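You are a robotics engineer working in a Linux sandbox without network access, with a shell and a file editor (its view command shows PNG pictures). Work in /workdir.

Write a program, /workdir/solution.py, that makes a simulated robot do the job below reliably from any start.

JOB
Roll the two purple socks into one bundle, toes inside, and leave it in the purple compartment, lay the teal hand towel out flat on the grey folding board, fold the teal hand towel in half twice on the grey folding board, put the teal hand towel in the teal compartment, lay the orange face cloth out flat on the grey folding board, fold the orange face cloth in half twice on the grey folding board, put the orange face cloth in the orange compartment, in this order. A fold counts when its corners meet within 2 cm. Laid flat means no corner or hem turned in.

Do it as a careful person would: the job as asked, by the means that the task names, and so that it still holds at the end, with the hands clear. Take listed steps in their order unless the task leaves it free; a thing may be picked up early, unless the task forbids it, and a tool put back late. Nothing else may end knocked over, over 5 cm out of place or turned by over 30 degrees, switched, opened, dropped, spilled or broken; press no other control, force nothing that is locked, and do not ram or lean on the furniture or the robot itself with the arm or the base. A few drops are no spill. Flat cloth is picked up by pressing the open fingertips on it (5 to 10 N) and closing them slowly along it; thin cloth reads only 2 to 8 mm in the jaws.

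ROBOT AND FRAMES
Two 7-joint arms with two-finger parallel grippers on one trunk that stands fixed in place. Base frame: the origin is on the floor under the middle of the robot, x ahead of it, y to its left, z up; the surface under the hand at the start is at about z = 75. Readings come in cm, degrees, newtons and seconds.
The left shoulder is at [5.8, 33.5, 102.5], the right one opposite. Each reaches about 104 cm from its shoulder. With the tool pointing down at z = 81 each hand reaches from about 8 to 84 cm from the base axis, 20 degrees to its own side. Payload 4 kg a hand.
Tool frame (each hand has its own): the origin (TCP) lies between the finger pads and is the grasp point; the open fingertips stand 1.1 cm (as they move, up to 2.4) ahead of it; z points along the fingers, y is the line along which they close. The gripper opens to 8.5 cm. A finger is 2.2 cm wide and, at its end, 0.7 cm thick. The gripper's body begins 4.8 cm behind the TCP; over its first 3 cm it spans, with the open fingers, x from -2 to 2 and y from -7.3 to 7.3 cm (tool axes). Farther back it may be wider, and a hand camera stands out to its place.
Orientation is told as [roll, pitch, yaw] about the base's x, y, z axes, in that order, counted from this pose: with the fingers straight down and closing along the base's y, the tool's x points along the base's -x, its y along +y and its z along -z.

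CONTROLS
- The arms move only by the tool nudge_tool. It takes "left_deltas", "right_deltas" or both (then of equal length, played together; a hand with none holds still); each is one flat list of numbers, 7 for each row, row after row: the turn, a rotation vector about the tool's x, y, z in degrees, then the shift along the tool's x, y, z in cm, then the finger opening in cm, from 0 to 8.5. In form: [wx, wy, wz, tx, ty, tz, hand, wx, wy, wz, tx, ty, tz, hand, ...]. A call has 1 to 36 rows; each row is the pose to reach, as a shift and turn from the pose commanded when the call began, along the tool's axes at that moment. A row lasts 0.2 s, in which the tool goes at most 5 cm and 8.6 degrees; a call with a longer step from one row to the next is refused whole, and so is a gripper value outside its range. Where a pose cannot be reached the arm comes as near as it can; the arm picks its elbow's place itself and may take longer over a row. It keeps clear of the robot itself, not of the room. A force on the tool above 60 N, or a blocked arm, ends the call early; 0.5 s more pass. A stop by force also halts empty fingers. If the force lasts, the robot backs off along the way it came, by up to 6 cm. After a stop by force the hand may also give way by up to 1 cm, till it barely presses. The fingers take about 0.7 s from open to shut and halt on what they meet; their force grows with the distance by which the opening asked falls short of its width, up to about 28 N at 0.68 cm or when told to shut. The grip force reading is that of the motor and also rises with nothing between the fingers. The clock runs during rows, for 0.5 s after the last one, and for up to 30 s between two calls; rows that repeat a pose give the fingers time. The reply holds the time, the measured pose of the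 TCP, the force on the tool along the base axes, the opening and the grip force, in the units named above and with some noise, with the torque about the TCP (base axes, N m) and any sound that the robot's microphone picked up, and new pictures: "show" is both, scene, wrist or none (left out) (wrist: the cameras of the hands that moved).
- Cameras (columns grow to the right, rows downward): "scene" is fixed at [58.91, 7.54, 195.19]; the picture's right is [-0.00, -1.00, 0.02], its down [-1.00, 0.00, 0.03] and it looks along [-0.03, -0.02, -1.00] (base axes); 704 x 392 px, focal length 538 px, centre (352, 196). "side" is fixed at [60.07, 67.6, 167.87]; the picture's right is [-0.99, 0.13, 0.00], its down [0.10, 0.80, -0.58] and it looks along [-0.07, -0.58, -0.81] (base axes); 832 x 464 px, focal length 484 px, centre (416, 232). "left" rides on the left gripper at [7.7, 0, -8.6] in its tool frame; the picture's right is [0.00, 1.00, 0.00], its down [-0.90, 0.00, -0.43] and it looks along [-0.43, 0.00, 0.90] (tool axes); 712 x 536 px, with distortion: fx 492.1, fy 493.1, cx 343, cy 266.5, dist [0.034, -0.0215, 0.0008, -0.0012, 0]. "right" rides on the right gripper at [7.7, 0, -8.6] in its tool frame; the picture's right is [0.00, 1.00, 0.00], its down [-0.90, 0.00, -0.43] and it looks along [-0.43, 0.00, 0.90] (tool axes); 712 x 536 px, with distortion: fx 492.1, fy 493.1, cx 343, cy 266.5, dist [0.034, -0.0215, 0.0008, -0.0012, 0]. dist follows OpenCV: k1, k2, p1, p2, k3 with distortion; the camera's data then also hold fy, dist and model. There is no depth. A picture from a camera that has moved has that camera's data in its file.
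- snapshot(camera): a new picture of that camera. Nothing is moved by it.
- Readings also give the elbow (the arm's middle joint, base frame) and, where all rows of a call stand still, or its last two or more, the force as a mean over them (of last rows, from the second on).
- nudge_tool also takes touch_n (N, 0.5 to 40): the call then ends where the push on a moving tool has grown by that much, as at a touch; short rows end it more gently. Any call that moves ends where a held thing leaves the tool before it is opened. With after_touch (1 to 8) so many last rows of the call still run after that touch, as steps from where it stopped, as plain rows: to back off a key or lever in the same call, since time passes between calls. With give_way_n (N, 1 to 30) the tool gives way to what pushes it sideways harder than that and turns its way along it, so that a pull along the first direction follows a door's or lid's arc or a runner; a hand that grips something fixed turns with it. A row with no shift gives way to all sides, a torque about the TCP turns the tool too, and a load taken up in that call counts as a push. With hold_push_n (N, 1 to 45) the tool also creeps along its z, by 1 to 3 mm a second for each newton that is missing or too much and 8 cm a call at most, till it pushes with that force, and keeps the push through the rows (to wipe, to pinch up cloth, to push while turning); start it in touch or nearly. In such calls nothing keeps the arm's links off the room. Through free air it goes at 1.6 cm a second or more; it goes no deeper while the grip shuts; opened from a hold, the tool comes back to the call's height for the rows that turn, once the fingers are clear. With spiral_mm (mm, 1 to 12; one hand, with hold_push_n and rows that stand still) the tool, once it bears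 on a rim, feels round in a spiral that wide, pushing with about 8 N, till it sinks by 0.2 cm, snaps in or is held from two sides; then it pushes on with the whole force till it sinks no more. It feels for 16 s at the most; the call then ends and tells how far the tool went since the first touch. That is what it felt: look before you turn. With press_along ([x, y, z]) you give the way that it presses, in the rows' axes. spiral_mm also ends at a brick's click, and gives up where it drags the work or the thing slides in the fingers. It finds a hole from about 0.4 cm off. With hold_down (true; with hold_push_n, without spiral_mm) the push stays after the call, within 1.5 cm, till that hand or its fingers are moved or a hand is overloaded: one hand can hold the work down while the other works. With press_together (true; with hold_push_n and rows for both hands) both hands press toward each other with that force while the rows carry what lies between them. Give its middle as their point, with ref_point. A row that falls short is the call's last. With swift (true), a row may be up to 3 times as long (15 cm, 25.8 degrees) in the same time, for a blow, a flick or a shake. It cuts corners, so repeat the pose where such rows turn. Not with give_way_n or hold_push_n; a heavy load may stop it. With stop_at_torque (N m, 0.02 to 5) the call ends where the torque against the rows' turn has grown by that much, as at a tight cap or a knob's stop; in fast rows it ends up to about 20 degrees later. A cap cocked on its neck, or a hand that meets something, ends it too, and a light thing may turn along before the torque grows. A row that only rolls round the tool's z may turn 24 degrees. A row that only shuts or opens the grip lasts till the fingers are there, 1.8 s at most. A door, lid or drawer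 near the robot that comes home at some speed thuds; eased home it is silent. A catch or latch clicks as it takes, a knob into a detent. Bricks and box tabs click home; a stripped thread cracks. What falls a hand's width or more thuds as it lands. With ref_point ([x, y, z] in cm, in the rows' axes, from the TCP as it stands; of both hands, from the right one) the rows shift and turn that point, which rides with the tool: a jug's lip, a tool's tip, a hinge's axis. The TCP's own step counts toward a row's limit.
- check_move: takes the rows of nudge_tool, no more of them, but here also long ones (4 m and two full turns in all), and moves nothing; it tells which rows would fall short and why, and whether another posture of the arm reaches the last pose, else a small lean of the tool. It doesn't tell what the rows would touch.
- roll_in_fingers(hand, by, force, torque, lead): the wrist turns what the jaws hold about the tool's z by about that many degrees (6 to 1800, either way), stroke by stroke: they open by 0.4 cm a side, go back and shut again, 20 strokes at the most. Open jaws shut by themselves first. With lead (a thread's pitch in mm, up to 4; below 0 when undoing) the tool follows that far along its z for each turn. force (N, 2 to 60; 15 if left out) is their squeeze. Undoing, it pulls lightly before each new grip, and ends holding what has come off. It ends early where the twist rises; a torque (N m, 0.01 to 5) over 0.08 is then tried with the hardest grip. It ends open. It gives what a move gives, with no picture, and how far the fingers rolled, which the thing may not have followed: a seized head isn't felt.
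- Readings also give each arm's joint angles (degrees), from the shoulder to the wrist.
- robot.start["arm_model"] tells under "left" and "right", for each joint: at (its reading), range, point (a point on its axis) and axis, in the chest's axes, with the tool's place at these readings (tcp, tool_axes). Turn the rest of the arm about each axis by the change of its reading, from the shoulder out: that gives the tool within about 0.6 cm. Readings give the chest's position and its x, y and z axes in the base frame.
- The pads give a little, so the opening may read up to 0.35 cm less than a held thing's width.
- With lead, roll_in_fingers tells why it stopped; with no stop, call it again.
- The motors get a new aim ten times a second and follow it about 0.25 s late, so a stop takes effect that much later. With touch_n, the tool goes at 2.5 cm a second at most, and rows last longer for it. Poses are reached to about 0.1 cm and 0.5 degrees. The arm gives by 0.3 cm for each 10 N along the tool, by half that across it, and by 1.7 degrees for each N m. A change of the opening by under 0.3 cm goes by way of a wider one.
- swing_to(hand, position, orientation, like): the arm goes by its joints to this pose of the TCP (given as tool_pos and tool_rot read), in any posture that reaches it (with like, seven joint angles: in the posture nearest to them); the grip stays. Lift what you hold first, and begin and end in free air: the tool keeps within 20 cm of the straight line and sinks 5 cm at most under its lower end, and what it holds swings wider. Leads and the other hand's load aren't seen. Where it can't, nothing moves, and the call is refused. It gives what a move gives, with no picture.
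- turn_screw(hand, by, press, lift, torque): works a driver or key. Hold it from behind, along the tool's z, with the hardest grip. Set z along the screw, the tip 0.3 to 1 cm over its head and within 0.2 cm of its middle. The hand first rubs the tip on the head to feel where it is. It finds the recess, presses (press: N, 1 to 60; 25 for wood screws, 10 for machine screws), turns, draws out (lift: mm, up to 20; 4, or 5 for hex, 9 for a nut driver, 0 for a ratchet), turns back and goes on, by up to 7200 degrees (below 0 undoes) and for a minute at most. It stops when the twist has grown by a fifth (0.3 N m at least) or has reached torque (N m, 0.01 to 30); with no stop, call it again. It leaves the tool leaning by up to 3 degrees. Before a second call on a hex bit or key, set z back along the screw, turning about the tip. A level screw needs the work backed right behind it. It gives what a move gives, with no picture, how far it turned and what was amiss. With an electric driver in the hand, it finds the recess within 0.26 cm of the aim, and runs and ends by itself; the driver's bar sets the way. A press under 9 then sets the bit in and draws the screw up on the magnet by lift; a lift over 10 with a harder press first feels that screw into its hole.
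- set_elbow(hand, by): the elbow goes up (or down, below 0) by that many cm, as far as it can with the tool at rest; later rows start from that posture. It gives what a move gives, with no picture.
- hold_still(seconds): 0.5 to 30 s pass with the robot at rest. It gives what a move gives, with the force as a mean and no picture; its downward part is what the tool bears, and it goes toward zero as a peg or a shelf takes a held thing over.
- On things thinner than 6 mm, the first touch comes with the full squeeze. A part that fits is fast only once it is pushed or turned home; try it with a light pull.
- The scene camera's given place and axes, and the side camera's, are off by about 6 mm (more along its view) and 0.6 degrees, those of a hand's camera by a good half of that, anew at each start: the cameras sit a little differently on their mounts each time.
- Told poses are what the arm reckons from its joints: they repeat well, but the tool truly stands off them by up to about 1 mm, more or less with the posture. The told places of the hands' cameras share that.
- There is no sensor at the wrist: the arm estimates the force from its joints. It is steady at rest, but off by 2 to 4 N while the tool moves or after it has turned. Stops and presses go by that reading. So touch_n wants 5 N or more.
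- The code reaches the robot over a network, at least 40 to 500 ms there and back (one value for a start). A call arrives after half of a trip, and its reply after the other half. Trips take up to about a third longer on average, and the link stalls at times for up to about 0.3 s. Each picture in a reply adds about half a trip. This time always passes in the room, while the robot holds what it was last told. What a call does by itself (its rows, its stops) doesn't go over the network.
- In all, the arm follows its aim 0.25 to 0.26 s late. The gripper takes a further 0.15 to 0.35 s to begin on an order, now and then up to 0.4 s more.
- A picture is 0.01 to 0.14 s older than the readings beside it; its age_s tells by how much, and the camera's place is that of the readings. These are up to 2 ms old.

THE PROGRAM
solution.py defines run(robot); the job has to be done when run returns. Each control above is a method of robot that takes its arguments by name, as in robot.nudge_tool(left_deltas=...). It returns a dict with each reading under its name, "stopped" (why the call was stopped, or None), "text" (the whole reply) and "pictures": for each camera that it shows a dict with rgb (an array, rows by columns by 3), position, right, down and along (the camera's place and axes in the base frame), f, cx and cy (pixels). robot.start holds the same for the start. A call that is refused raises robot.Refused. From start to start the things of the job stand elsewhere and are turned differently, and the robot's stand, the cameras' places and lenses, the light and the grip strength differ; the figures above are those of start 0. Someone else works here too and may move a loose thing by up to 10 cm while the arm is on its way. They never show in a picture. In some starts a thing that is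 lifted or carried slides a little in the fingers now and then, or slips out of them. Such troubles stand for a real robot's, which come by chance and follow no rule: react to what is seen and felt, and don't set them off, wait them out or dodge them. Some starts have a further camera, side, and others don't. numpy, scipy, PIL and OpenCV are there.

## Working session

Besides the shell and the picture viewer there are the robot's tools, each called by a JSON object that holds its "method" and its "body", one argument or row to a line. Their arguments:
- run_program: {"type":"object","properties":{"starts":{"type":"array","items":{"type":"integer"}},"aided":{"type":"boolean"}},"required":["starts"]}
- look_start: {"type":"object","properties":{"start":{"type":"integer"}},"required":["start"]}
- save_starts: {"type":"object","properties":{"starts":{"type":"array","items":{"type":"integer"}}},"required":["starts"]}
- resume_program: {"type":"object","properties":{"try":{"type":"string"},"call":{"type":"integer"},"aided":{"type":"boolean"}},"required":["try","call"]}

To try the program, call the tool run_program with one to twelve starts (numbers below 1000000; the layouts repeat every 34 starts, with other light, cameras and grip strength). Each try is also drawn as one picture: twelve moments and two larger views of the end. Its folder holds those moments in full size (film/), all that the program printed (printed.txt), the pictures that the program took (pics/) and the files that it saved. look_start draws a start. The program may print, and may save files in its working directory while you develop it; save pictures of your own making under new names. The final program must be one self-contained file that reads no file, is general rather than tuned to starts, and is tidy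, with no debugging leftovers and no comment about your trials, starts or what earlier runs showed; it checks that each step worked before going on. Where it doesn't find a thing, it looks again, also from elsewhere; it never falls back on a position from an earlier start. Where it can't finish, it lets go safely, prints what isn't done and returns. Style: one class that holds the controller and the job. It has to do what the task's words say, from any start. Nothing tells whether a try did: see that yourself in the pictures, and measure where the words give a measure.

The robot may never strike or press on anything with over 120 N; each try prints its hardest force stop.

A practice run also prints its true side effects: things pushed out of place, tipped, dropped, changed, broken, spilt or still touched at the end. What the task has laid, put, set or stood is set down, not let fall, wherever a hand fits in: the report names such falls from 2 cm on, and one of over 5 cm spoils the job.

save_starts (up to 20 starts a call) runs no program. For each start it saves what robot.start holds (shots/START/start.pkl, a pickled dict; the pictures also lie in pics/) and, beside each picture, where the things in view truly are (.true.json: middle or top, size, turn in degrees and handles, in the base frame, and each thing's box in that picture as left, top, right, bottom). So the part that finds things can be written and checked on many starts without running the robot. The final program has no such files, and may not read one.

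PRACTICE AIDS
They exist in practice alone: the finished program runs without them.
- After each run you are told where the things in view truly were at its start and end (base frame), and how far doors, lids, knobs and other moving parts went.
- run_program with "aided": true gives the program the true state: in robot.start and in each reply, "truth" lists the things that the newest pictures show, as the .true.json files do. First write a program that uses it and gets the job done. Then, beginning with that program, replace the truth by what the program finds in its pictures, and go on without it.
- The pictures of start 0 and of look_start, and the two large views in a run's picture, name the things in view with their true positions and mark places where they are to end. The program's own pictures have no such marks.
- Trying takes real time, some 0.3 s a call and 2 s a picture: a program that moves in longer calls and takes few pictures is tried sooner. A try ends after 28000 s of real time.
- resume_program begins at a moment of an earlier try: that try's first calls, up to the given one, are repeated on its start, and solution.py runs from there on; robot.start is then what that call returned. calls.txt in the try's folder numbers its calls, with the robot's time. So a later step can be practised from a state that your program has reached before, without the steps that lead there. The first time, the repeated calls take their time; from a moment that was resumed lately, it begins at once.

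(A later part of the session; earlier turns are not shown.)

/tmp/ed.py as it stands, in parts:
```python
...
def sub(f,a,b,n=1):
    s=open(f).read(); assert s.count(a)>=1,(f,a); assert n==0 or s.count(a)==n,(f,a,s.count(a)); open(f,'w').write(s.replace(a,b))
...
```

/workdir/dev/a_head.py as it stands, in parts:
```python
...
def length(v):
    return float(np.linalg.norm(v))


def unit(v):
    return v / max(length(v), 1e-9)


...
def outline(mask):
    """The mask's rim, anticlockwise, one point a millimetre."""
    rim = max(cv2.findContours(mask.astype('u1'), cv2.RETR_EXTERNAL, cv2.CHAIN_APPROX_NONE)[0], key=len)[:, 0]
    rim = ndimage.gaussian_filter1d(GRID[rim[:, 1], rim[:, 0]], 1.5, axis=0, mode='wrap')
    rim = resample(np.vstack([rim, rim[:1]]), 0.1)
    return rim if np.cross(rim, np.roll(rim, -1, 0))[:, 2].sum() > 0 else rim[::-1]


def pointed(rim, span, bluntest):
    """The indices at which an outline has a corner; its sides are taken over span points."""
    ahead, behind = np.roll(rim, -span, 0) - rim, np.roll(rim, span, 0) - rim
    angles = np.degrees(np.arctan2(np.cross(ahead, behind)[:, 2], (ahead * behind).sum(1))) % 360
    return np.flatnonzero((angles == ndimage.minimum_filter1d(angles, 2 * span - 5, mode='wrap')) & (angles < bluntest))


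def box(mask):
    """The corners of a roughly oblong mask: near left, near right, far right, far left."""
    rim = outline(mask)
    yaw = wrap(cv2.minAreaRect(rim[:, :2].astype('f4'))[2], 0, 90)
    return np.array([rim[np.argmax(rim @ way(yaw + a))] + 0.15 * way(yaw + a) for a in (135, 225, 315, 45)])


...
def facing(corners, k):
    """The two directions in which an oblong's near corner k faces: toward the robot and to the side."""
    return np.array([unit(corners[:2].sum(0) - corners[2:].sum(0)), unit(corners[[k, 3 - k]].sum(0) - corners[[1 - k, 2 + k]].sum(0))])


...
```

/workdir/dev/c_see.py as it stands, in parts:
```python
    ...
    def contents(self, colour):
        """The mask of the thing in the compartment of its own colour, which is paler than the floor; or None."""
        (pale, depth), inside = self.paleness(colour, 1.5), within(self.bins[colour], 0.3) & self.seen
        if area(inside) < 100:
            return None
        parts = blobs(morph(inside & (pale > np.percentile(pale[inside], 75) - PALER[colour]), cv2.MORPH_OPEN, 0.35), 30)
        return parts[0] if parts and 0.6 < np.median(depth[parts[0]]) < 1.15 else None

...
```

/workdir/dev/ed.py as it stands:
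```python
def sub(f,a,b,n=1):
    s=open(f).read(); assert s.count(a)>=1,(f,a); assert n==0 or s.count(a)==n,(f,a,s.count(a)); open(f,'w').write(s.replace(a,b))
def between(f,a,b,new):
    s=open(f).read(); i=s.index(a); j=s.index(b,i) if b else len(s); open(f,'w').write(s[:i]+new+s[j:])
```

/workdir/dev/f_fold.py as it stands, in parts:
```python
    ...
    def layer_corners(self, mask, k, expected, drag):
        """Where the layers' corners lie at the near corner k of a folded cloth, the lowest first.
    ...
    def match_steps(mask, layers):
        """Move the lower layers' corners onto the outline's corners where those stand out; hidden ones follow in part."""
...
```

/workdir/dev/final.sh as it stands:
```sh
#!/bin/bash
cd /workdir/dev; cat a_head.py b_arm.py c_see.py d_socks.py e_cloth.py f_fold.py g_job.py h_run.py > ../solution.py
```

View /workdir/pics/m.jpg

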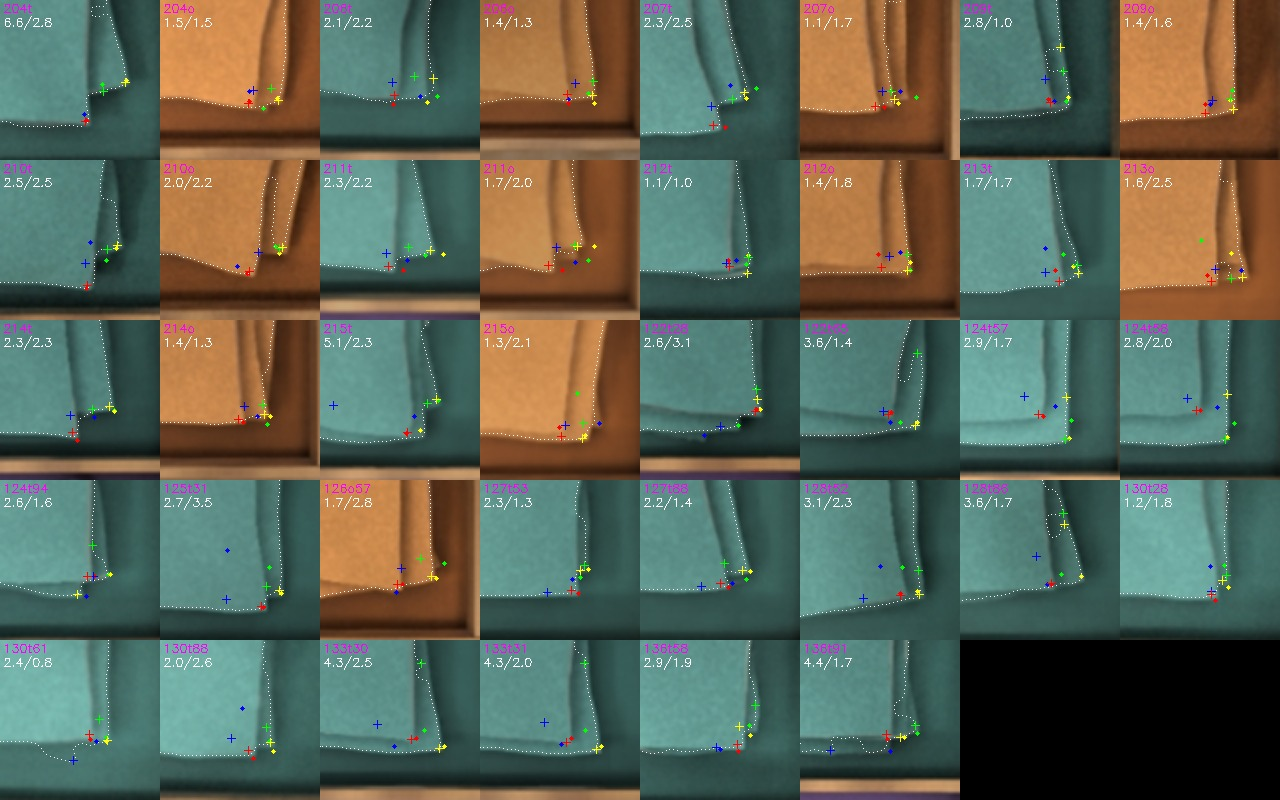

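```bash
cd /workdir/dev; wc -l *.py | tail -30; cat f_fold.py
```

```text
    22 t_fit2.py
    52 t_fit3.py
    17 t_half.py
    17 t_half2.py
    27 t_half3.py
    15 t_lean.py
    18 t_pair.py
    11 t_reach.py
    22 t_set.py
    13 t_spot.py
    17 t_stack.py
    31 t_top.py
    18 t_top2.py
    17 t_top3.py
    15 t_top4.py
    23 t_top5.py
    35 t_top6.py
     1 table.py
    11 truth.py
    43 v1.py
    22 v2.py
    14 v41.py
     7 v42.py
    20 v43.py
    10 v44.py
    58 x0.py
     5 x1.py
    48 x2.py
     1 xw.py
  4060 total
    # Folding

    def top_corner(self, mask, corner, outward):
        """The corner of the uppermost layer, bounded by the shadows along its hems, near a corner of the outline."""
        near = mask & (np.linalg.norm(GRID - corner, axis=-1) < 11)
        crease = ndimage.gaussian_filter(self.crease, 1.0)
        plain = near & (crease < np.median(crease[near]) + 0.27)
        middle = blobs(morph(plain, cv2.MORPH_OPEN, 1.3), 5)
        if not middle:
            return corner - 5 * outward
        points = GRID[ndimage.binary_dilation(middle[0], iterations=12, mask=plain)]
        return points[np.argmax(points @ outward)] + 0.2 * outward

    def layer_corners(self, mask, k, expected, drag):
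        """Where the layers' corners lie at the near corner k of a folded cloth, the lowest first.

        The uppermost is seen; the others follow it by their shares in drag, and are bounded by the outline.
        """
        rim, outward = outline(mask), facing(box(mask), k)
        diagonal = unit(outward.sum(0))
        corner = rim[np.argmax(rim @ diagonal)]
        layers = expected + np.outer(drag, self.top_corner(mask, corner, diagonal) - expected[-1])
        for direction in outward:
            reach, out = np.max(rim[np.linalg.norm(rim - corner, axis=1) < 3.0] @ direction), layers @ direction
            bounded = np.minimum(out[:-1], reach + 0.1)
            if reach > out[-1] + 0.7:
                bounded[np.argmin((reach - out[:-1]) / np.arange(2, len(out) + 1))] = reach - 0.05
            layers[:-1] += np.outer(bounded - out[:-1], direction)
        return layers

    @staticmethod
    def match_steps(mask, layers):
        """Move the lower layers' corners onto the outline's corners where those stand out; hidden ones follow in part."""
        rim, layers, hidden, shifts = outline(mask), layers.copy(), [0, 1, 2], []
        steps = [p for p in rim[pointed(rim, 6, 128)] if 0.8 < length(p - layers[-1]) < 4.2]
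        for step in sorted(steps, key=lambda p: -length(p - layers[-1]))[:2]:
            k = min(hidden, key=lambda k: length(step - layers[k]) - 0.15 * k)
            hidden.remove(k)
            shifts.append(step - layers[k])
            layers[k] = step
        for k in hidden:
            layers[k] += 0.4 * np.mean(shifts, 0) if shifts else 0
            if not mask[cell(layers[k])]:
                layers[k] = rim[np.argmin(np.linalg.norm(rim - layers[k], axis=1))]
        return layers

    def has_size(self, mask, colour, shares):
        """Whether a mask is an oblong whose sides are about these shares of the cloth's."""
        if mask is None:
            return False
        corners, sides = box(mask), np.multiply(CLOTH_SIZE[colour], shares)
        found = np.linalg.norm(corners - np.roll(corners, -1, 0), axis=1).reshape(2, 2).mean(0)
        return np.abs(found - sides).max() < 3.5 and area(mask) > 0.85 * np.prod(found)

    def turn_over(self, uprights, goals, cant, height, full, gain):
        """Carry the held edges in an arc to their goals and let them down; whether they stayed in the fingers.

        Jaws that read less than full have let some cloth slip through, and go that much farther.
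        """
        starts = {h: at(self.tip(h), 0) for h in goals}
        courses = {h: unit(goals[h] - starts[h]) for h in goals}

        def axes(h, share):
            return tilt(heading(courses[h]), -cant * share) @ uprights[h]

        def arc(h, stations):
            chord = goals[h] - starts[h]
            return [self.fit(h, starts[h] + f * chord + (z * length(chord) / 2 + f * height) * UP, axes(h, f)) for f, z in stations]

        self.move({h: arc(h, ((0.08, 0.3), (0.3, 0.72), (0.55, 0.82), (0.8, 0.52))) for h in goals}, step=2.5)
        goals = {h: goals[h] + np.clip(gain * (full - self.state[h + '_opening']), 0, 1.6) * courses[h] for h in goals}
        self.move({h: arc(h, ((0.95, 0.16), (1, 0))) + [()] for h in goals}, step=2.5)
        held = all(map(self.holds, goals))
        self.release(courses)
        return held

    def release(self, courses):
        """Open so that the cloth's end falls forward, clear of the front finger, while the rear finger stays in its place."""
        opening, rising = {}, {}
        for h, course in courses.items():
            point = self.pos(h) + 2.0 * course + 0.3 * UP
            opening[h] = [(None, None, self.state[h + '_opening'] + 0.9), ((self.pos(h) + point) / 2, None, 3.2),
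                          (point, None, 5.2), (), (), ()]
            swept = point + 2.5 * course
            rising[h] = [(swept,), (swept + 2 * UP,), (swept + 6 * UP,)]
        self.move(opening, step=2.2)
        self.move(rising, step=2.2)

    def fold_first(self, colour, flat, leads):
        """Bring the two far corners onto the near ones, shifted by their leads; whether both were held all the way."""
        grips, uprights, goals = {}, {}, {}
        for h, lead, (far, near, far_other, near_other) in zip(HANDS, leads, (flat[[3, 0, 2, 1]], flat[[2, 1, 3, 0]])):
            inward, along = unit(near - far), unit(far_other - far)
            uprights[h] = attitude(wrap(heading(inward) - 180) + 90 * SIDE[h], 12, heading(along))
            grips[h] = edge_grip(far + 1.6 * along, inward, uprights[h], 2.8, 0.3, 8)
            goals[h] = near + lead + 1.6 * unit(near_other - near) - 2.9 * inward
        if not self.pinch(grips, (colour, self.coloured(colour))):
            self.let_go(HANDS)
            return False
        return self.turn_over(uprights, goals, 4, 1.7, 0.42, 4.5)

    def stroke(self, strokes, z):
        """Slide the upper layer along with closed fingertips at height z; strokes: for each hand the corner, its facing and its shift."""
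        poses, paths = {h: self.park(h) for h in HANDS}, {}
        for h, (corner, outward, shift) in strokes.items():
            spot = corner - (3.2 + 4 * (outward @ shift < -0.7 * max(length(shift), 1))) @ outward
            point, axes = self.fit(h, at(spot, z), attitude(90 * SIDE[h], 12 * (len(strokes) - 1), -90 * SIDE[h]))
            poses[h], shift = (point + 4 * UP, axes, 0), shift + 0.3 * unit(shift)
            paths[h] = ([(point + k * UP,) for k in (1.5, 0.5, 0, 0)] + [(point + f * shift,) for f in np.arange(1, 7) / 6]
                        + [(point + shift + k * UP,) for k in (0, 0.5, 1.5, 4.5)])
        if self.travel(poses):
            self.move(paths, step=3.1)

    def true_up(self, colour, pairs, leads):
        """Stroke the halved cloth till its corners meet; gives the pair of corners at each end, or None."""
        drags = [(0, 1), (0, 1)]
        for strokes_left in range(4, -1, -1):
            self.look(1.0, (pairs[0][0] + vec(2, -1.5, 0), pairs[1][0] + vec(2, 1.5, 0)), 36)
            mask = self.cloth(colour)
            if not self.has_size(mask, colour, (1, 0.5)):
                return None
            pairs, strokes = [self.layer_corners(mask, k, pairs[k], drags[k]) for k in (0, 1)], {}
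            for k, ((lower, upper), lead) in enumerate(zip(pairs, leads)):
                if length(lower + lead - upper) > (0.75 if strokes_left > 2 else 1.0):
                    strokes[HANDS[k]] = upper, facing(box(mask), k), lower + lead - upper
            gap, drags = max(map(widest, pairs)), [(0.25 * (h in strokes), 1) for h in HANDS]
            if not strokes or not strokes_left or gap > 6:
                return pairs if gap < 1.9 else None
            self.stroke(strokes, 0.7)

    def fold_second(self, colour, pairs, stay):
        """Bring one end of the halved cloth onto the other (stay: 0 where the left end stays, 1 for the right).

        Gives where the four corners should then lie, or None if the end was not gripped.
        """
        hand, other, half, shown = HANDS[1 - stay], HANDS[stay], box(self.cloth(colour)), self.coloured(colour)
        ends = [pair.mean(0) - 3.0 * facing(half, stay)[0] for pair in pairs]
        inward, moving = unit(ends[stay] - ends[1 - stay]), pairs[1 - stay]
        margin = abs((moving[1] - moving[0]) @ inward) / 2
        depth, upright = 4.2, attitude(wrap(heading(inward) + 90, 150 * SIDE[hand], 180))
        self.travel({other: self.park(other)})
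        if not self.pinch({hand: edge_grip(ends[1 - stay] - margin * inward, inward, upright, depth, 0.8, 14)}, (colour, shown)):
            self.let_go([hand])
            return None
        allowance = 0.65 * CARRY_SLIP[colour][2:].mean(0) @ facing(half, stay)
        self.turn_over({hand: upright}, {hand: ends[stay] - (depth - 0.2 - margin) * inward - allowance}, 10, 2.8, 0.68, 3.0)
        skew = (facing(half, 1 - stay) @ (moving[1] - moving[0]) + (-0.3, BEND)) @ facing(half, stay)
        return np.vstack([pairs[stay], pairs[stay].mean(0) + skew / 2, pairs[stay].mean(0) - skew / 2])

    def view_packet(self, colour, stay, expected, drag, stowed=False):
        """Look at the quartered cloth; gives its own corners and its outline's, or None if it has lost its shape.

        The lowest layer and the uppermost are one sheet: what the one is too long, the other falls short beneath it.
        """
        if stowed:
            self.view_compartment(colour)
        else:
            self.look_at(HANDS[stay], expected[0] + vec(2, -3 * SIDE[HANDS[stay]], 0), 1.6, 36)
        mask = self.stowed_layers(colour) if stowed else self.cloth(colour)
        if not self.has_size(mask, colour, (0.5, 0.5)):
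            return None
        layers, rim = self.match_steps(mask, self.layer_corners(mask, stay, expected, drag)), box(mask)
        lengthwise = facing(rim, stay)[1]
        sheet = np.sum((layers[[0, -1]] - rim[[1 - stay, 2 + stay]].mean(0)) @ lengthwise) + BEND
        layers[0] -= max(sheet - CLOTH_SIZE[colour][0], 0) * lengthwise
        return Packet(layers, rim)

    def square_up(self, colour, stay, expected, stowed):
        """Stroke the quartered cloth for as long as that brings its corners closer, now and after the carry; gives it, or None."""
        shifts = [vec(u, v, 0) for u in np.arange(-3, 3.1, 0.2) for v in np.arange(-3, 3.1, 0.2)]
        drag = (1, 1, 1, 1) if stowed else (0, 0, 1, 1)

        def gap(shift):
            layers = packet.layers + np.outer(STROKE_DRAG, shift)
            return max(widest(layers), 0 if stowed else widest(layers + CARRY_SLIP[colour] @ outward))

        for strokes_left in (3, 2, 1, 0):
            packet = self.view_packet(colour, stay, expected, drag, stowed)
            if packet is None:
                return None
            expected, drag, outward = packet.layers, STROKE_DRAG, facing(packet.rim, stay)
            shift = min(shifts, key=lambda s: gap(s) + 0.1 * length(s))
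            if not strokes_left or not 1.4 < gap(0 * UP) < 5 or gap(shift) > gap(0 * UP) - 0.25:
                return packet
            self.stroke({HANDS[stay]: (expected[-1], outward, shift)}, 1.55 + FLOOR * stowed)

    def fold(self, colour, flat, stay):
        """Fold the flat cloth in half twice; gives the packet, or None.

        The inner layer takes the shorter way round the second fold, so the first fold leads by half of that.
        """
        leads = [(-0.4 if k == stay else 0.4, 0.8) @ facing(flat, stay) for k in (0, 1)]
        if not self.fold_first(colour, flat, leads):
            return None
        pairs = [np.array([corner, corner]) - 0.15 * facing(flat, stay)[0] for corner in flat[:2]]
        for _ in range(3):
            pairs = self.true_up(colour, pairs, leads)
            if pairs is None:
                return None
            expected = self.fold_second(colour, pairs, stay)
            if expected is not None:
                return self.square_up(colour, stay, expected, False)
        return None

    # Putting a cloth away

    def grip_packet(self, colour, stay, packet):
        """Pinch the quartered cloth, an oblong one at its open end and a square one at its open corner.

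        Gives it as last seen and the direction into it, or None.
        """
        hand = HANDS[stay]
        for _ in range(3):
            packet = self.view_packet(colour, stay, packet.layers, (1, 1, 1, 1))
            if packet is None:
                break
            outward, middle = facing(packet.rim, stay), packet.layers.mean(0)
            if oblong(colour):
                inward = -outward[1]
                edge = 0.54 * packet.rim[stay] + 0.46 * packet.rim[3 - stay]
                upright = attitude(wrap(heading(inward) + 90, 150 * SIDE[hand], 180))
            else:
                inward = -unit(outward.sum(0))
                edge = middle + np.min((packet.layers - middle) @ inward) * inward
                upright = attitude(heading(inward) + 90 * SIDE[hand])
            on_board = (np.abs(edge - inward)[:2] < np.add(MAT, 0.3)).all()
            if self.pinch({hand: edge_grip(edge, inward, upright, 7.2, 1.0 if on_board else 0.8, 17)}, (colour, self.coloured(colour)), 8):
                return packet, inward
            self.let_go([hand], 6.0)
        return None

    def stow_cloth(self, colour, stay, packet):
        """Carry the quartered cloth hanging and lay it in its compartment; gives the packet there, or None."""
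        hand = HANDS[stay]
        self.check_sorter(colour)
        gripped = self.grip_packet(colour, stay, packet)
        if gripped is None:
            return None
        (packet, inward), walls, spot, axes = gripped, self.bins[colour], at(self.tip(hand), 0), self.rot(hand)
        tail, square = packet.rim[2 + stay] - spot, facing(walls, stay)
        if oblong(colour):
            tail = (tail @ inward) * inward
        hang = length(tail)
        lifting = [at(spot + f * tail, z * hang) for f, z in ((0.02, 0.25), (0.2, 0.6), (0.5, 0.9))] + [at(spot + 0.6 * tail, hang + 6)]
        self.move({hand: [self.fit(hand, p, axes) for p in lifting] + [()]}, step=2.3)
        twist = turn(UP, wrap(heading(square[0]) - heading(facing(packet.rim, stay)[0])))
        spare = max(length(walls[0] - walls[1]) - length(packet.rim[0] - packet.rim[1]) - 7, 0) / 2
        goal = walls.mean(0) + twist @ (spot - packet.rim.mean(0)) + (0.2, spare) @ square
        tail, axes = twist @ tail, twist @ axes
        laying = ((1, hang + 6 - FLOOR), (1, hang + 0.5), (0.5, 0.75 * hang), (0.22, 0.42 * hang + 1), (0.06, 4.1), (0, 2.8))
        if self.holds(hand):
            self.move({hand: [self.fit(hand, at(goal + f * tail, FLOOR + max(z, 2.8)), axes) for f, z in laying] + [()]}, step=2)
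        self.release({hand: -twist @ inward})
        return self.square_up(colour, stay, packet.layers @ twist.T + CARRY_SLIP[colour] @ square, True)
```

```bash
cd /workdir/dev; cat g_job.py; cat t42.py; cat lib42.py; cat a_head.py
```

```text
    # The job

    def report(self, colour, text):
        print(f'{self.state["clock"]:5.0f} s, {NAMES[colour]}: {text}')

    def put_socks_away(self):
        toe, course = self.stack_socks()
        self.report('purple', 'laid on each other')
        place, course = self.roll_socks(toe, course)
        self.report('purple', 'rolled up')
        self.stow_socks(place, course)
        self.report('purple', 'in the compartment')

    def corners_meet(self, colour, packet, limit, where):
        self.report(colour, f'{where}, corners {widest(packet.layers):.2f} cm apart' if packet else f'not seen to be {where}')
        return packet is not None and widest(packet.layers) < limit

    def put_cloth_away(self, colour):
        """Lay a cloth flat, fold it and stow it; begin again whenever its corners are seen too far apart."""
        stay = HANDS.index(self.nearer_hand(self.bins[colour].mean(0)))
        for limit in GAP_LIMITS:
            flat = self.flatten(colour)
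            self.report(colour, 'laid flat')
            packet = self.fold(colour, flat, stay)
            if self.corners_meet(colour, packet, limit, 'folded twice'):
                packet = self.stow_cloth(colour, stay, packet)
                if self.corners_meet(colour, packet, limit, 'folded in the compartment'):
                    return
        raise RuntimeError(f'the {NAMES[colour]} could not be folded and put in its compartment')

    def clear_hands(self):
        """Set down on the board whatever is held and take both hands out of the way."""
        holding = [h for h in HANDS if self.holds(h)]
        if holding:
            self.move({h: [self.fit(h, vec(-4, 10 * SIDE[h], z), self.rot(h)) for z in (max(self.tip(h)[2], 10), 2)] for h in holding})
            self.let_go(holding, 6.0)
        self.travel({h: self.park(h) for h in HANDS})

    def run(self):
        to_do = list(NAMES)
        try:
            self.survey()
            self.find_sorter()
            self.put_socks_away()
            to_do.remove('purple')
            for colour in CLOTH_SIZE:
                self.put_cloth_away(colour)
                to_do.remove(colour)
        except Exception as trouble:
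            print(f'Stopped by {trouble!r}. Not done: {", ".join(NAMES[colour] for colour in to_do)}.')
        if self.bins:
            self.clear_hands()
from lib42 import *
F=np.array([[-1,0,0],[0,-1,0.]]); g=lambda c:S.widest(c*[1,1,0]); ims=[]; out={}
for i,x in enumerate(data):
    if not x['stowed'] and len(sys.argv)<2: continue
    j=job(x); c=x['colour']; j.view_compartment=j.look_at=lambda *a:None
    if x['stowed']:
        j.bare=job(x,True).paleness(c,2.0)[0]
        if x['est'] is None: prior,drag=np.array([(0,0),(0,.5),(0,1.1),(.2,-.3)])@F+S.CARRY_SLIP[c]@F,(1,1,1,1)
        else:
            p=data[x['prev']]; prior,drag=(p.get('new',p['est']),S.STROKE_DRAG) if p['stowed'] else (p.get('new',p['est'])+S.CARRY_SLIP[c]@F,(1,1,1,1))
    else: prior,drag=x['est'],(0,0,1,1)
    k=j.view_packet(c,1,prior,drag,x['stowed'])
    if k is None: print('none',x['name']); continue
    x['new']=k.layers; out.setdefault((c,x['stowed']),[]).append((g(k.layers),g(x['true']),x['name'],x.get('stow') or '',(k.layers-k.layers[3]-x['true']+x['true'][3])[:3,:2].ravel()))
    if x['stowed'] and (abs(g(k.layers)-g(x['true']))>.45 or i<20):
        im,P=crop(x,rgb(j),4,2,1)
        for p in S.outline(j.stowed_layers(c))[::2]: cv2.circle(im,P(p),0,(255,255,255),-1)
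        for p,col in zip(k.layers,COL): cv2.drawMarker(im,P(p),col,0,8,1)
        cv2.putText(im,'%.1f/%.1f'%(g(k.layers),g(x['true'])),(3,26),0,.4,(255,255,255),1); ims.append(im)
for k,v in out.items():
    v.sort(key=lambda a:a[0]); print(k,'r %.2f'%np.corrcoef([a[:2] for a in v],rowvar=False)[0,1],'bias',np.mean([a[4] for a in v],0).round(2),'sd',np.std([a[4] for a in v],0).round(2)); print(' ',' '.join('%.1f/%.1f%s'%(a[0],a[1],a[3][:1]*k[1]) for a in v))
grid(ims[:40],8)
import sys; sys.path.insert(0,'/workdir')
import pickle,numpy as np,cv2,solution as S
from scipy import ndimage
data=pickle.load(open('/workdir/dev/d42.pkl','rb'))
class R: start={}
COL=[(255,0,0),(0,255,0),(0,255,255),(0,0,255)]
def full(x,a,dt='f4'):
    o=np.zeros(S.U.shape+a.shape[2:],dt); o[:,x['col']:x['col']+540]=a; return o
def job(x,empty=False):
    j=S.Job(R); j.bins=x['bins']; j.plan=full(x,x['empty' if empty else 'plan']); j.crease=full(x,x['crease']); j.seen=full(x,x['seen'],bool); return j
def crop(x,im,r=5,z=2,off=1.5):
    t=x['true']; c=np.array([t[:,0].mean()+off,t[:,1].mean()+off,0]); i,j=S.cell(c)
    im=cv2.resize(np.ascontiguousarray(im[i-r*10:i+r*10,j-r*10:j+r*10]),None,fx=z,fy=z,interpolation=cv2.INTER_CUBIC)
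    P=lambda p:(int((c[1]+r-p[1])*10*z),int((c[0]+r-p[0])*10*z))
    for p,col in zip(t,COL): cv2.circle(im,P(p),2,col,-1)
    cv2.putText(im,x['name'],(3,12),0,.4,(255,0,255),1); return im,P
def grid(ims,cols,out='/workdir/pics/m.jpg'):
    while len(ims)%cols: ims.append(ims[0]*0)
    cv2.imwrite(out,np.vstack([np.hstack(ims[i:i+cols]) for i in range(0,len(ims),cols)]),[cv2.IMWRITE_JPEG_QUALITY,92])
def rgb(j): return np.clip(np.exp(j.plan)*150,1,255).astype('u1')[:,:,::-1]
"""Roll a pair of socks, fold two cloths and sort all three into their compartments.

All places are in the folding board's frame: the origin on the middle of its top,
u away from the robot, v to the left, z up, in cm.
"""
import re
from collections import namedtuple

import cv2
import numpy as np
from scipy import ndimage, optimize
from scipy.spatial.transform import Rotation

HANDS = ('left', 'right')
SIDE = {'left': 1, 'right': -1}
OPEN = 8.5
UP = np.array([0.0, 0.0, 1.0])
DOWN = np.diag([-1.0, 1.0, -1.0])
CAMERA = np.array([7.7, 0.0, -8.6])
CAMERA_AIM = np.array([-0.43, 0.0, 0.903])
POSTURE = (0, 35, -20, 80, 0, 70)
# Balls (x, y, z, radius) in the tool's frame that enclose the hand and the wrist.
HAND_HULL = ((0, 5.0, -6, 1.5), (0, -5.0, -6, 1.5), (7.7, 0, -9, 3.5), (0, 0, -14, 5.0), (0, 0, -31, 6.5))

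MAT = (18.5, 21.45)  # half the size of the board's grey mat
BACK = 19.6  # the hands keep this side of the wall behind the board
FLOOR = -0.7  # height of the compartments' floors
NAMES = {'purple': 'purple socks', 'teal': 'teal hand towel', 'orange': 'orange face cloth'}
CLOTH_SIZE = {'teal': (39.5, 24.5), 'orange': (24.5, 24.5)}
# Log of red and of blue over green, and by how much each thing is paler than the floor of its compartment.
TINT = {'purple': (0.21, 0.34), 'teal': (-0.44, -0.05), 'orange': (0.41, -0.55)}
PALER = {'purple': 0.5, 'teal': 0.36, 'orange': 0.6}

# A quartered cloth's layers, the lowest first: their shares in a stroke on top, and how they slide when it is carried.
STROKE_DRAG = (0, 0.35, 0.6, 1)
CARRY_SLIP = {'teal': np.array([(0, 0), (-0.3, 0.6), (-0.2, 0.5), (0.45, 0.4)]),
              'orange': np.array([(0, 0), (-0.1, 0.4), (0.1, -0.1), (0.7, -0.1)])}
BEND = 1.9  # the length of the outer layer that the second fold takes up
GAP_LIMITS = (1.8, 1.8, 1.9, 1.9, 2.0, 2.0, 2.0, 2.0)  # the widest gap between corners that each attempt may leave
PATIENCE = 2000  # seconds after which no cloth is spread out anew

# The plan: a picture of the table from above, in cells of a millimetre.
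CELL = 0.1
U, V = np.meshgrid(np.arange(24, -26, -CELL), np.arange(64, -64, -CELL), indexing='ij')
GRID = np.stack([U, V, 0 * U], -1)
ON_MAT = (np.abs(U) < MAT[0] - 0.6) & (np.abs(V) < MAT[1] - 0.6)
AT_BOARD = (np.abs(U) < MAT[0] + 5.5) & (np.abs(V) < MAT[1] + 3)

Grip = namedtuple('Grip', 'tip axes width closing', defaults=[None])
Packet = namedtuple('Packet', 'layers rim')


def vec(*values):
    return np.array(values, float)


def at(point, z):
    return vec(point[0], point[1], z)


def length(v):
    return float(np.linalg.norm(v))


def unit(v):
    return v / max(length(v), 1e-9)


def way(degrees):
    return vec(np.cos(np.radians(degrees)), np.sin(np.radians(degrees)), 0)


def heading(v):
    return float(np.degrees(np.arctan2(v[1], v[0])))


def wrap(degrees, around=0.0, period=360.0):
    return (degrees - around + period / 2) % period - period / 2 + around


def turn(axis, degrees):
    return Rotation.from_rotvec(unit(axis) * np.radians(degrees)).as_matrix()


def tilt(toward, degrees):
    """The turn that makes downward fingers point toward a heading."""
    return turn(way(toward - 90), degrees)


def attitude(yaw, lean=0.0, toward=0.0):
    return tilt(toward, lean) @ turn(UP, yaw) @ DOWN


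def angle_between(a, b):
    return float(np.degrees(Rotation.from_matrix(a.T @ b).magnitude()))


def tip_ahead(opening):
    return 2.4 - 1.3 * (opening / OPEN) ** 2


def over(tip, axes, opening):
    """The TCP that puts the fingertips' middle over tip and their lowest edge at its height."""
    low = 1.0 * abs(axes[2, 0]) + (opening / 2 + 0.6) * abs(axes[2, 1])
    return tip + low * UP - tip_ahead(opening) * axes[:, 2]


def edge_grip(point, inward, upright, depth, thickness, steepest):
    """A grip with one finger on the board beside the cloth's edge at point and the other on the cloth, depth farther in.

    That finger stays in its place and clamps the layers; the hand leans so that the first one keeps to the board.
    The jaws close slowly, and the arm follows them one row behind, since they are later to begin.
    """
    widths = np.linspace(depth + 0.9, thickness, round(9 + 2.8 * depth))
    leans = [tilt(heading(inward), min(np.degrees(np.arcsin(thickness / (w + 0.7))), steepest)) for w in widths]
    tips = [depth * inward - w / 2 * lean @ inward for w, lean in zip(widths, leans)]
    places = [tip - (tip_ahead(w) + tip_ahead(widths[0])) / 2 * lean @ upright[:, 2] for tip, w, lean in zip(tips, widths, leans)]
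    closing = [(place - places[0], lean @ leans[0].T, w) for place, lean, w in zip(places, leans, [*widths[1:], 0])]
    return Grip(at(point + tips[0], 0.25), leans[0] @ upright, widths[0], closing)


def cell(points):
    """The plan's rows and columns at these points."""
    return tuple(np.clip(np.round((GRID[0, 0, k] - points[..., k]) / CELL).astype(int), 0, U.shape[k] - 1) for k in (0, 1))


def disc(radius):
    size = 2 * round(radius / CELL) + 1
    return cv2.getStructuringElement(cv2.MORPH_ELLIPSE, (size, size))


def morph(mask, how, radius):
    return cv2.morphologyEx(mask.astype('u1'), how, disc(radius)) > 0


def area(mask):
    return float(mask.sum()) * CELL ** 2


def blobs(mask, least):
    """The mask's connected parts of at least that area, holes filled, the largest first."""
    labels, count = ndimage.label(mask)
    sizes = np.bincount(labels.ravel(), minlength=count + 1)[1:] * CELL ** 2
    return [ndimage.binary_fill_holes(labels == k + 1) for k in np.argsort(-sizes) if sizes[k] >= least]


def resample(line, step):
    run = np.r_[0, np.cumsum(np.linalg.norm(np.diff(line, axis=0), axis=1))]
    return np.stack([np.interp(np.arange(0, run[-1], step), run, column) for column in line.T], -1)


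def outline(mask):
    """The mask's rim, anticlockwise, one point a millimetre."""
    rim = max(cv2.findContours(mask.astype('u1'), cv2.RETR_EXTERNAL, cv2.CHAIN_APPROX_NONE)[0], key=len)[:, 0]
    rim = ndimage.gaussian_filter1d(GRID[rim[:, 1], rim[:, 0]], 1.5, axis=0, mode='wrap')
    rim = resample(np.vstack([rim, rim[:1]]), 0.1)
    return rim if np.cross(rim, np.roll(rim, -1, 0))[:, 2].sum() > 0 else rim[::-1]


def pointed(rim, span, bluntest):
    """The indices at which an outline has a corner; its sides are taken over span points."""
    ahead, behind = np.roll(rim, -span, 0) - rim, np.roll(rim, span, 0) - rim
    angles = np.degrees(np.arctan2(np.cross(ahead, behind)[:, 2], (ahead * behind).sum(1))) % 360
    return np.flatnonzero((angles == ndimage.minimum_filter1d(angles, 2 * span - 5, mode='wrap')) & (angles < bluntest))


def box(mask):
    """The corners of a roughly oblong mask: near left, near right, far right, far left."""
    rim = outline(mask)
    yaw = wrap(cv2.minAreaRect(rim[:, :2].astype('f4'))[2], 0, 90)
    return np.array([rim[np.argmax(rim @ way(yaw + a))] + 0.15 * way(yaw + a) for a in (135, 225, 315, 45)])


def within(corners, margin):
    """The part of the plan that lies inside an oblong, by that margin."""
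    sides = zip(corners, np.roll(corners, -1, 0))
    return np.min([(GRID - a) @ unit(np.cross(UP, b - a)) for a, b in sides], 0) > margin


def facing(corners, k):
    """The two directions in which an oblong's near corner k faces: toward the robot and to the side."""
    return np.array([unit(corners[:2].sum(0) - corners[2:].sum(0)), unit(corners[[k, 3 - k]].sum(0) - corners[[1 - k, 2 + k]].sum(0))])


def widest(points):
    return float(np.linalg.norm(points[:, None] - points, axis=-1).max())


def oblong(colour):
    return CLOTH_SIZE[colour][0] > CLOTH_SIZE[colour][1] + 5
```

```bash
cd /workdir/dev; python3 t42.py; grep -n "def stowed_layers" -A22 c_see.py; grep -n "def contents" -A22 c_see.py; grep -n "def flatten" -A60 e_cloth.py
```

```text
('teal', True) r 0.41 bias [-0.24  0.68  0.59 -0.17  0.24  0.09] sd [0.93 1.02 1.13 0.69 0.81 0.43]
  1.1/1.2c 1.1/1.0 1.4/1.8c 1.5/1.4m 1.5/1.4m 1.6/1.3c 1.6/1.3c 1.7/1.7 1.7/1.4m 1.9/2.1c 2.0/2.6c 2.1/2.2 2.1/1.4m 2.3/2.5 2.3/0.8m 2.3/2.3 2.3/2.2 2.3/1.3c 2.5/2.5 2.5/2.3m 2.6/1.6m 2.6/3.1m 2.7/1.9c 2.8/2.0m 2.8/1.0 2.8/2.7m 2.8/3.5c 2.9/1.7m 3.0/2.6m 3.0/2.7m 3.0/2.9m 3.1/2.3c 3.5/3.4c 3.6/1.7m 3.6/1.4c 4.3/2.0m 4.3/2.5m 4.4/1.7m 5.1/2.3 6.6/2.8
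('orange', True) r 0.55 bias [0.28 0.34 0.08 0.04 0.01 0.04] sd [0.49 0.66 0.68 0.49 0.48 0.41]
  1.1/1.7 1.3/2.1 1.4/1.3 1.4/1.8 1.4/1.6 1.4/1.3 1.5/1.3c 1.5/1.5 1.5/1.5c 1.6/2.5 1.7/1.7c 1.7/2.0 1.8/2.8m 1.8/1.9c 1.9/1.8c 2.0/2.0m 2.0/2.2 2.5/2.6m
293:    def stowed_layers(self, colour):
294-        """The mask of a stowed cloth with its shaded lower layers: all that is paler than the bare floor was; or None."""
295-        top = self.contents(colour)
296-        if top is None:
297-            return None
298-        change = self.paleness(colour, 2.0)[0] - self.bare
299-        near = morph(top, cv2.MORPH_DILATE, 3.5) & within(self.bins[colour], 0.5) & self.seen
300-        layers = morph(top | near & (change > 0.4 * np.median(change[top])), cv2.MORPH_OPEN, 0.1)
301-        return blobs(morph(morph(layers, cv2.MORPH_CLOSE, 0.25), cv2.MORPH_OPEN, 0.2), 30)[0]
302-
303-    def loose(self, colour):
304-        """Where the plan shows the socks or a cloth, leaving out their compartment's floor and the things beyond it."""
305-        sorter = np.mean(list(self.bins.values()), (0, 1))
306-        mask = self.coloured(colour) & ~within(self.bins[colour], -1.0) & (V * np.sign(sorter[1]) < abs(sorter[1]) + 17)
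307-        contents = self.contents(colour)
308-        return mask if contents is None else morph(mask | contents, cv2.MORPH_CLOSE, 0.8)
309-
310-    def search(self, colour, places):
311-        """Look at these places in turn; gives the middle of the socks or the cloth where they show, or None."""
312-        for place in places:
313-            self.look_at(self.nearer_hand(place), place, 0.5, 40)
314-            parts = blobs(self.loose(colour), 40)
315-            if parts:
285:    def contents(self, colour):
286-        """The mask of the thing in the compartment of its own colour, which is paler than the floor; or None."""
287-        (pale, depth), inside = self.paleness(colour, 1.5), within(self.bins[colour], 0.3) & self.seen
288-        if area(inside) < 100:
289-            return None
290-        parts = blobs(morph(inside & (pale > np.percentile(pale[inside], 75) - PALER[colour]), cv2.MORPH_OPEN, 0.35), 30)
291-        return parts[0] if parts and 0.6 < np.median(depth[parts[0]]) < 1.15 else None
292-
293-    def stowed_layers(self, colour):
294-        """The mask of a stowed cloth with its shaded lower layers: all that is paler than the bare floor was; or None."""
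295-        top = self.contents(colour)
296-        if top is None:
297-            return None
298-        change = self.paleness(colour, 2.0)[0] - self.bare
299-        near = morph(top, cv2.MORPH_DILATE, 3.5) & within(self.bins[colour], 0.5) & self.seen
300-        layers = morph(top | near & (change > 0.4 * np.median(change[top])), cv2.MORPH_OPEN, 0.1)
301-        return blobs(morph(morph(layers, cv2.MORPH_CLOSE, 0.25), cv2.MORPH_OPEN, 0.2), 30)[0]
302-
303-    def loose(self, colour):
304-        """Where the plan shows the socks or a cloth, leaving out their compartment's floor and the things beyond it."""
305-        sorter = np.mean(list(self.bins.values()), (0, 1))
306-        mask = self.coloured(colour) & ~within(self.bins[colour], -1.0) & (V * np.sign(sorter[1]) < abs(sorter[1]) + 17)
307-        contents = self.contents(colour)
171:    def flatten(self, colour):
172-        """Spread the cloth until it lies flat; gives its corners. When it has stopped opening, it is shaken out."""
173-        shown = []
174-        while self.state['clock'] < PATIENCE:
175-            self.look(0.5)
176-            mask = self.cloth(colour)
177-            if mask is None:
178-                self.fetch(colour)
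179-            elif self.lies_flat(colour, mask):
180-                self.last_held, self.missed = [], []
181-                return box(mask)
182-            else:
183-                shown.append(area(mask) / np.prod(CLOTH_SIZE[colour]))
184-                stuck = len(shown) > 4 and max(shown[-4:]) < min(1.15 * max(shown[:-4]), 0.7)
185-                pair = self.pick_pair(colour, mask)
186-                if pair is None or stuck or len(self.missed) > 3:
187-                    shown = []
188-                    self.shake_out(colour, mask)
189-                else:
190-                    self.spread(colour, *pair)
191-        raise RuntimeError(f'the {NAMES[colour]} could not be laid flat')
192-
193-    def shake_out(self, colour, mask):
194-        """Lift the cloth by one corner and trail it anew."""
195-        corners = self.corners(colour, mask) or [{'place': GRID[mask].mean(0), 'inward': 0 * UP, 'merit': 0}]
196-        corner = max(corners, key=lambda c: c['merit'] - 0.4 * self.misses(c['place']) - 0.1 * max(c['place'][0] - 13, 0))
197-        misses = self.misses(corner['place'])
198-        spot = corner['place'] + (4.2 + 0.7 * misses) * corner['inward']
199-        hand = self.nearer_hand(spot, 0 * UP)
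200-        other = HANDS[hand == 'left']
201-        self.travel({other: self.park(other)})
202-        if self.pinch({hand: Grip(at(spot, 0.6), attitude(90 * SIDE[hand]), min(4.8 + 1.5 * misses, 8))}):
203-            self.trail(hand, colour)
204-        else:
205-            self.missed.append(corner['place'])
206-            self.let_go([hand], 4.5)
207-
```

View /workdir/pics/m.jpg

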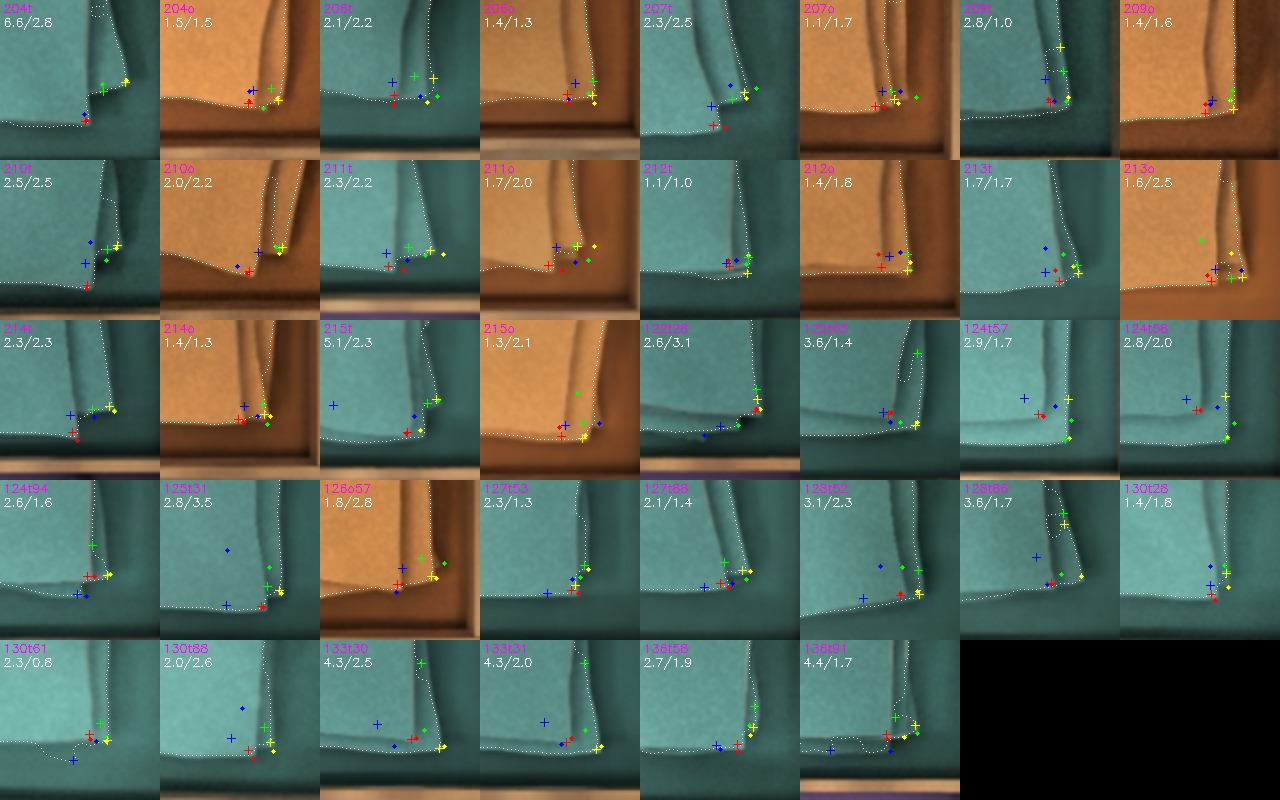

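```bash
cd /workdir/dev; cat > /tmp/e1.py <<'EOF'
exec(open('/tmp/ed.py').read().split("for f in ('e_cloth")[0])
sub('f_fold.py','''    def match_steps(mask, layers):
        """Move the lower layers' corners onto the outline's corners where those stand out; hidden ones follow in part."""
        rim, layers, hidden, shifts = outline(mask), layers.copy(), [0, 1, 2], []
        steps = [p for p in rim[pointed(rim, 6, 128)] if 0.8 < length(p - layers[-1]) < 4.2]
''','''    def match_steps(mask, layers, outward):
        """Move the lower layers' corners onto the outline's corners where those stand out; hidden ones follow in part."""
        rim, layers, hidden, shifts = outline(mask), layers.copy(), [0, 1, 2], []
        pointing = 2 * rim - np.roll(rim, 6, 0) - np.roll(rim, -6, 0)
        steps = [rim[k] for k in pointed(rim, 6, 128) if 0.8 < length(rim[k] - layers[-1]) < 4.2 and unit(pointing[k]) @ outward > 0.8]
''',1)
sub('f_fold.py','''        layers, rim = self.match_steps(mask, self.layer_corners(mask, stay, expected, drag)), box(mask)
        lengthwise = facing(rim, stay)[1]
''','''        rim = box(self.contents(colour) if stowed else mask)
        outward = facing(rim, stay)
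        layers, lengthwise = self.match_steps(mask, self.layer_corners(mask, stay, expected, drag), unit(outward.sum(0))), outward[1]
''',1)
EOF
python3 /tmp/e1.py; sh final.sh; python3 t42.py
```

```text
('teal', True) r 0.49 bias [-0.31  0.69  0.32 -0.17  0.18  0.1 ] sd [0.84 1.   0.77 0.71 0.72 0.4 ]
  1.1/1.2c 1.1/1.0 1.4/1.8c 1.5/1.4m 1.5/1.4m 1.6/1.3c 1.6/1.7 1.6/1.3c 1.7/1.4m 1.7/1.4c 1.9/2.1c 2.1/2.2 2.1/2.6c 2.1/1.4m 2.3/2.5 2.3/0.8m 2.3/2.2 2.3/1.3c 2.4/2.3 2.5/2.5 2.5/2.3m 2.5/3.1m 2.6/1.6m 2.7/2.0m 2.7/2.0m 2.8/1.9c 2.8/3.5c 2.8/2.7m 2.9/1.7m 3.0/1.0 3.0/2.6m 3.0/2.7m 3.0/2.9m 3.1/2.3c 3.2/2.5m 3.5/1.7m 3.6/1.7m 3.6/3.4c 4.9/2.3 6.6/2.8
('orange', True) r 0.55 bias [0.29 0.34 0.11 0.02 0.01 0.04] sd [0.49 0.65 0.61 0.55 0.48 0.41]
  1.1/1.7 1.3/2.1 1.4/1.3 1.4/1.8 1.4/1.6 1.4/1.3 1.5/1.3c 1.5/1.5 1.5/1.5c 1.6/2.5 1.7/1.7c 1.7/2.0 1.8/2.8m 1.8/1.9c 1.9/1.8c 2.0/2.0m 2.0/2.2 2.5/2.6m
```

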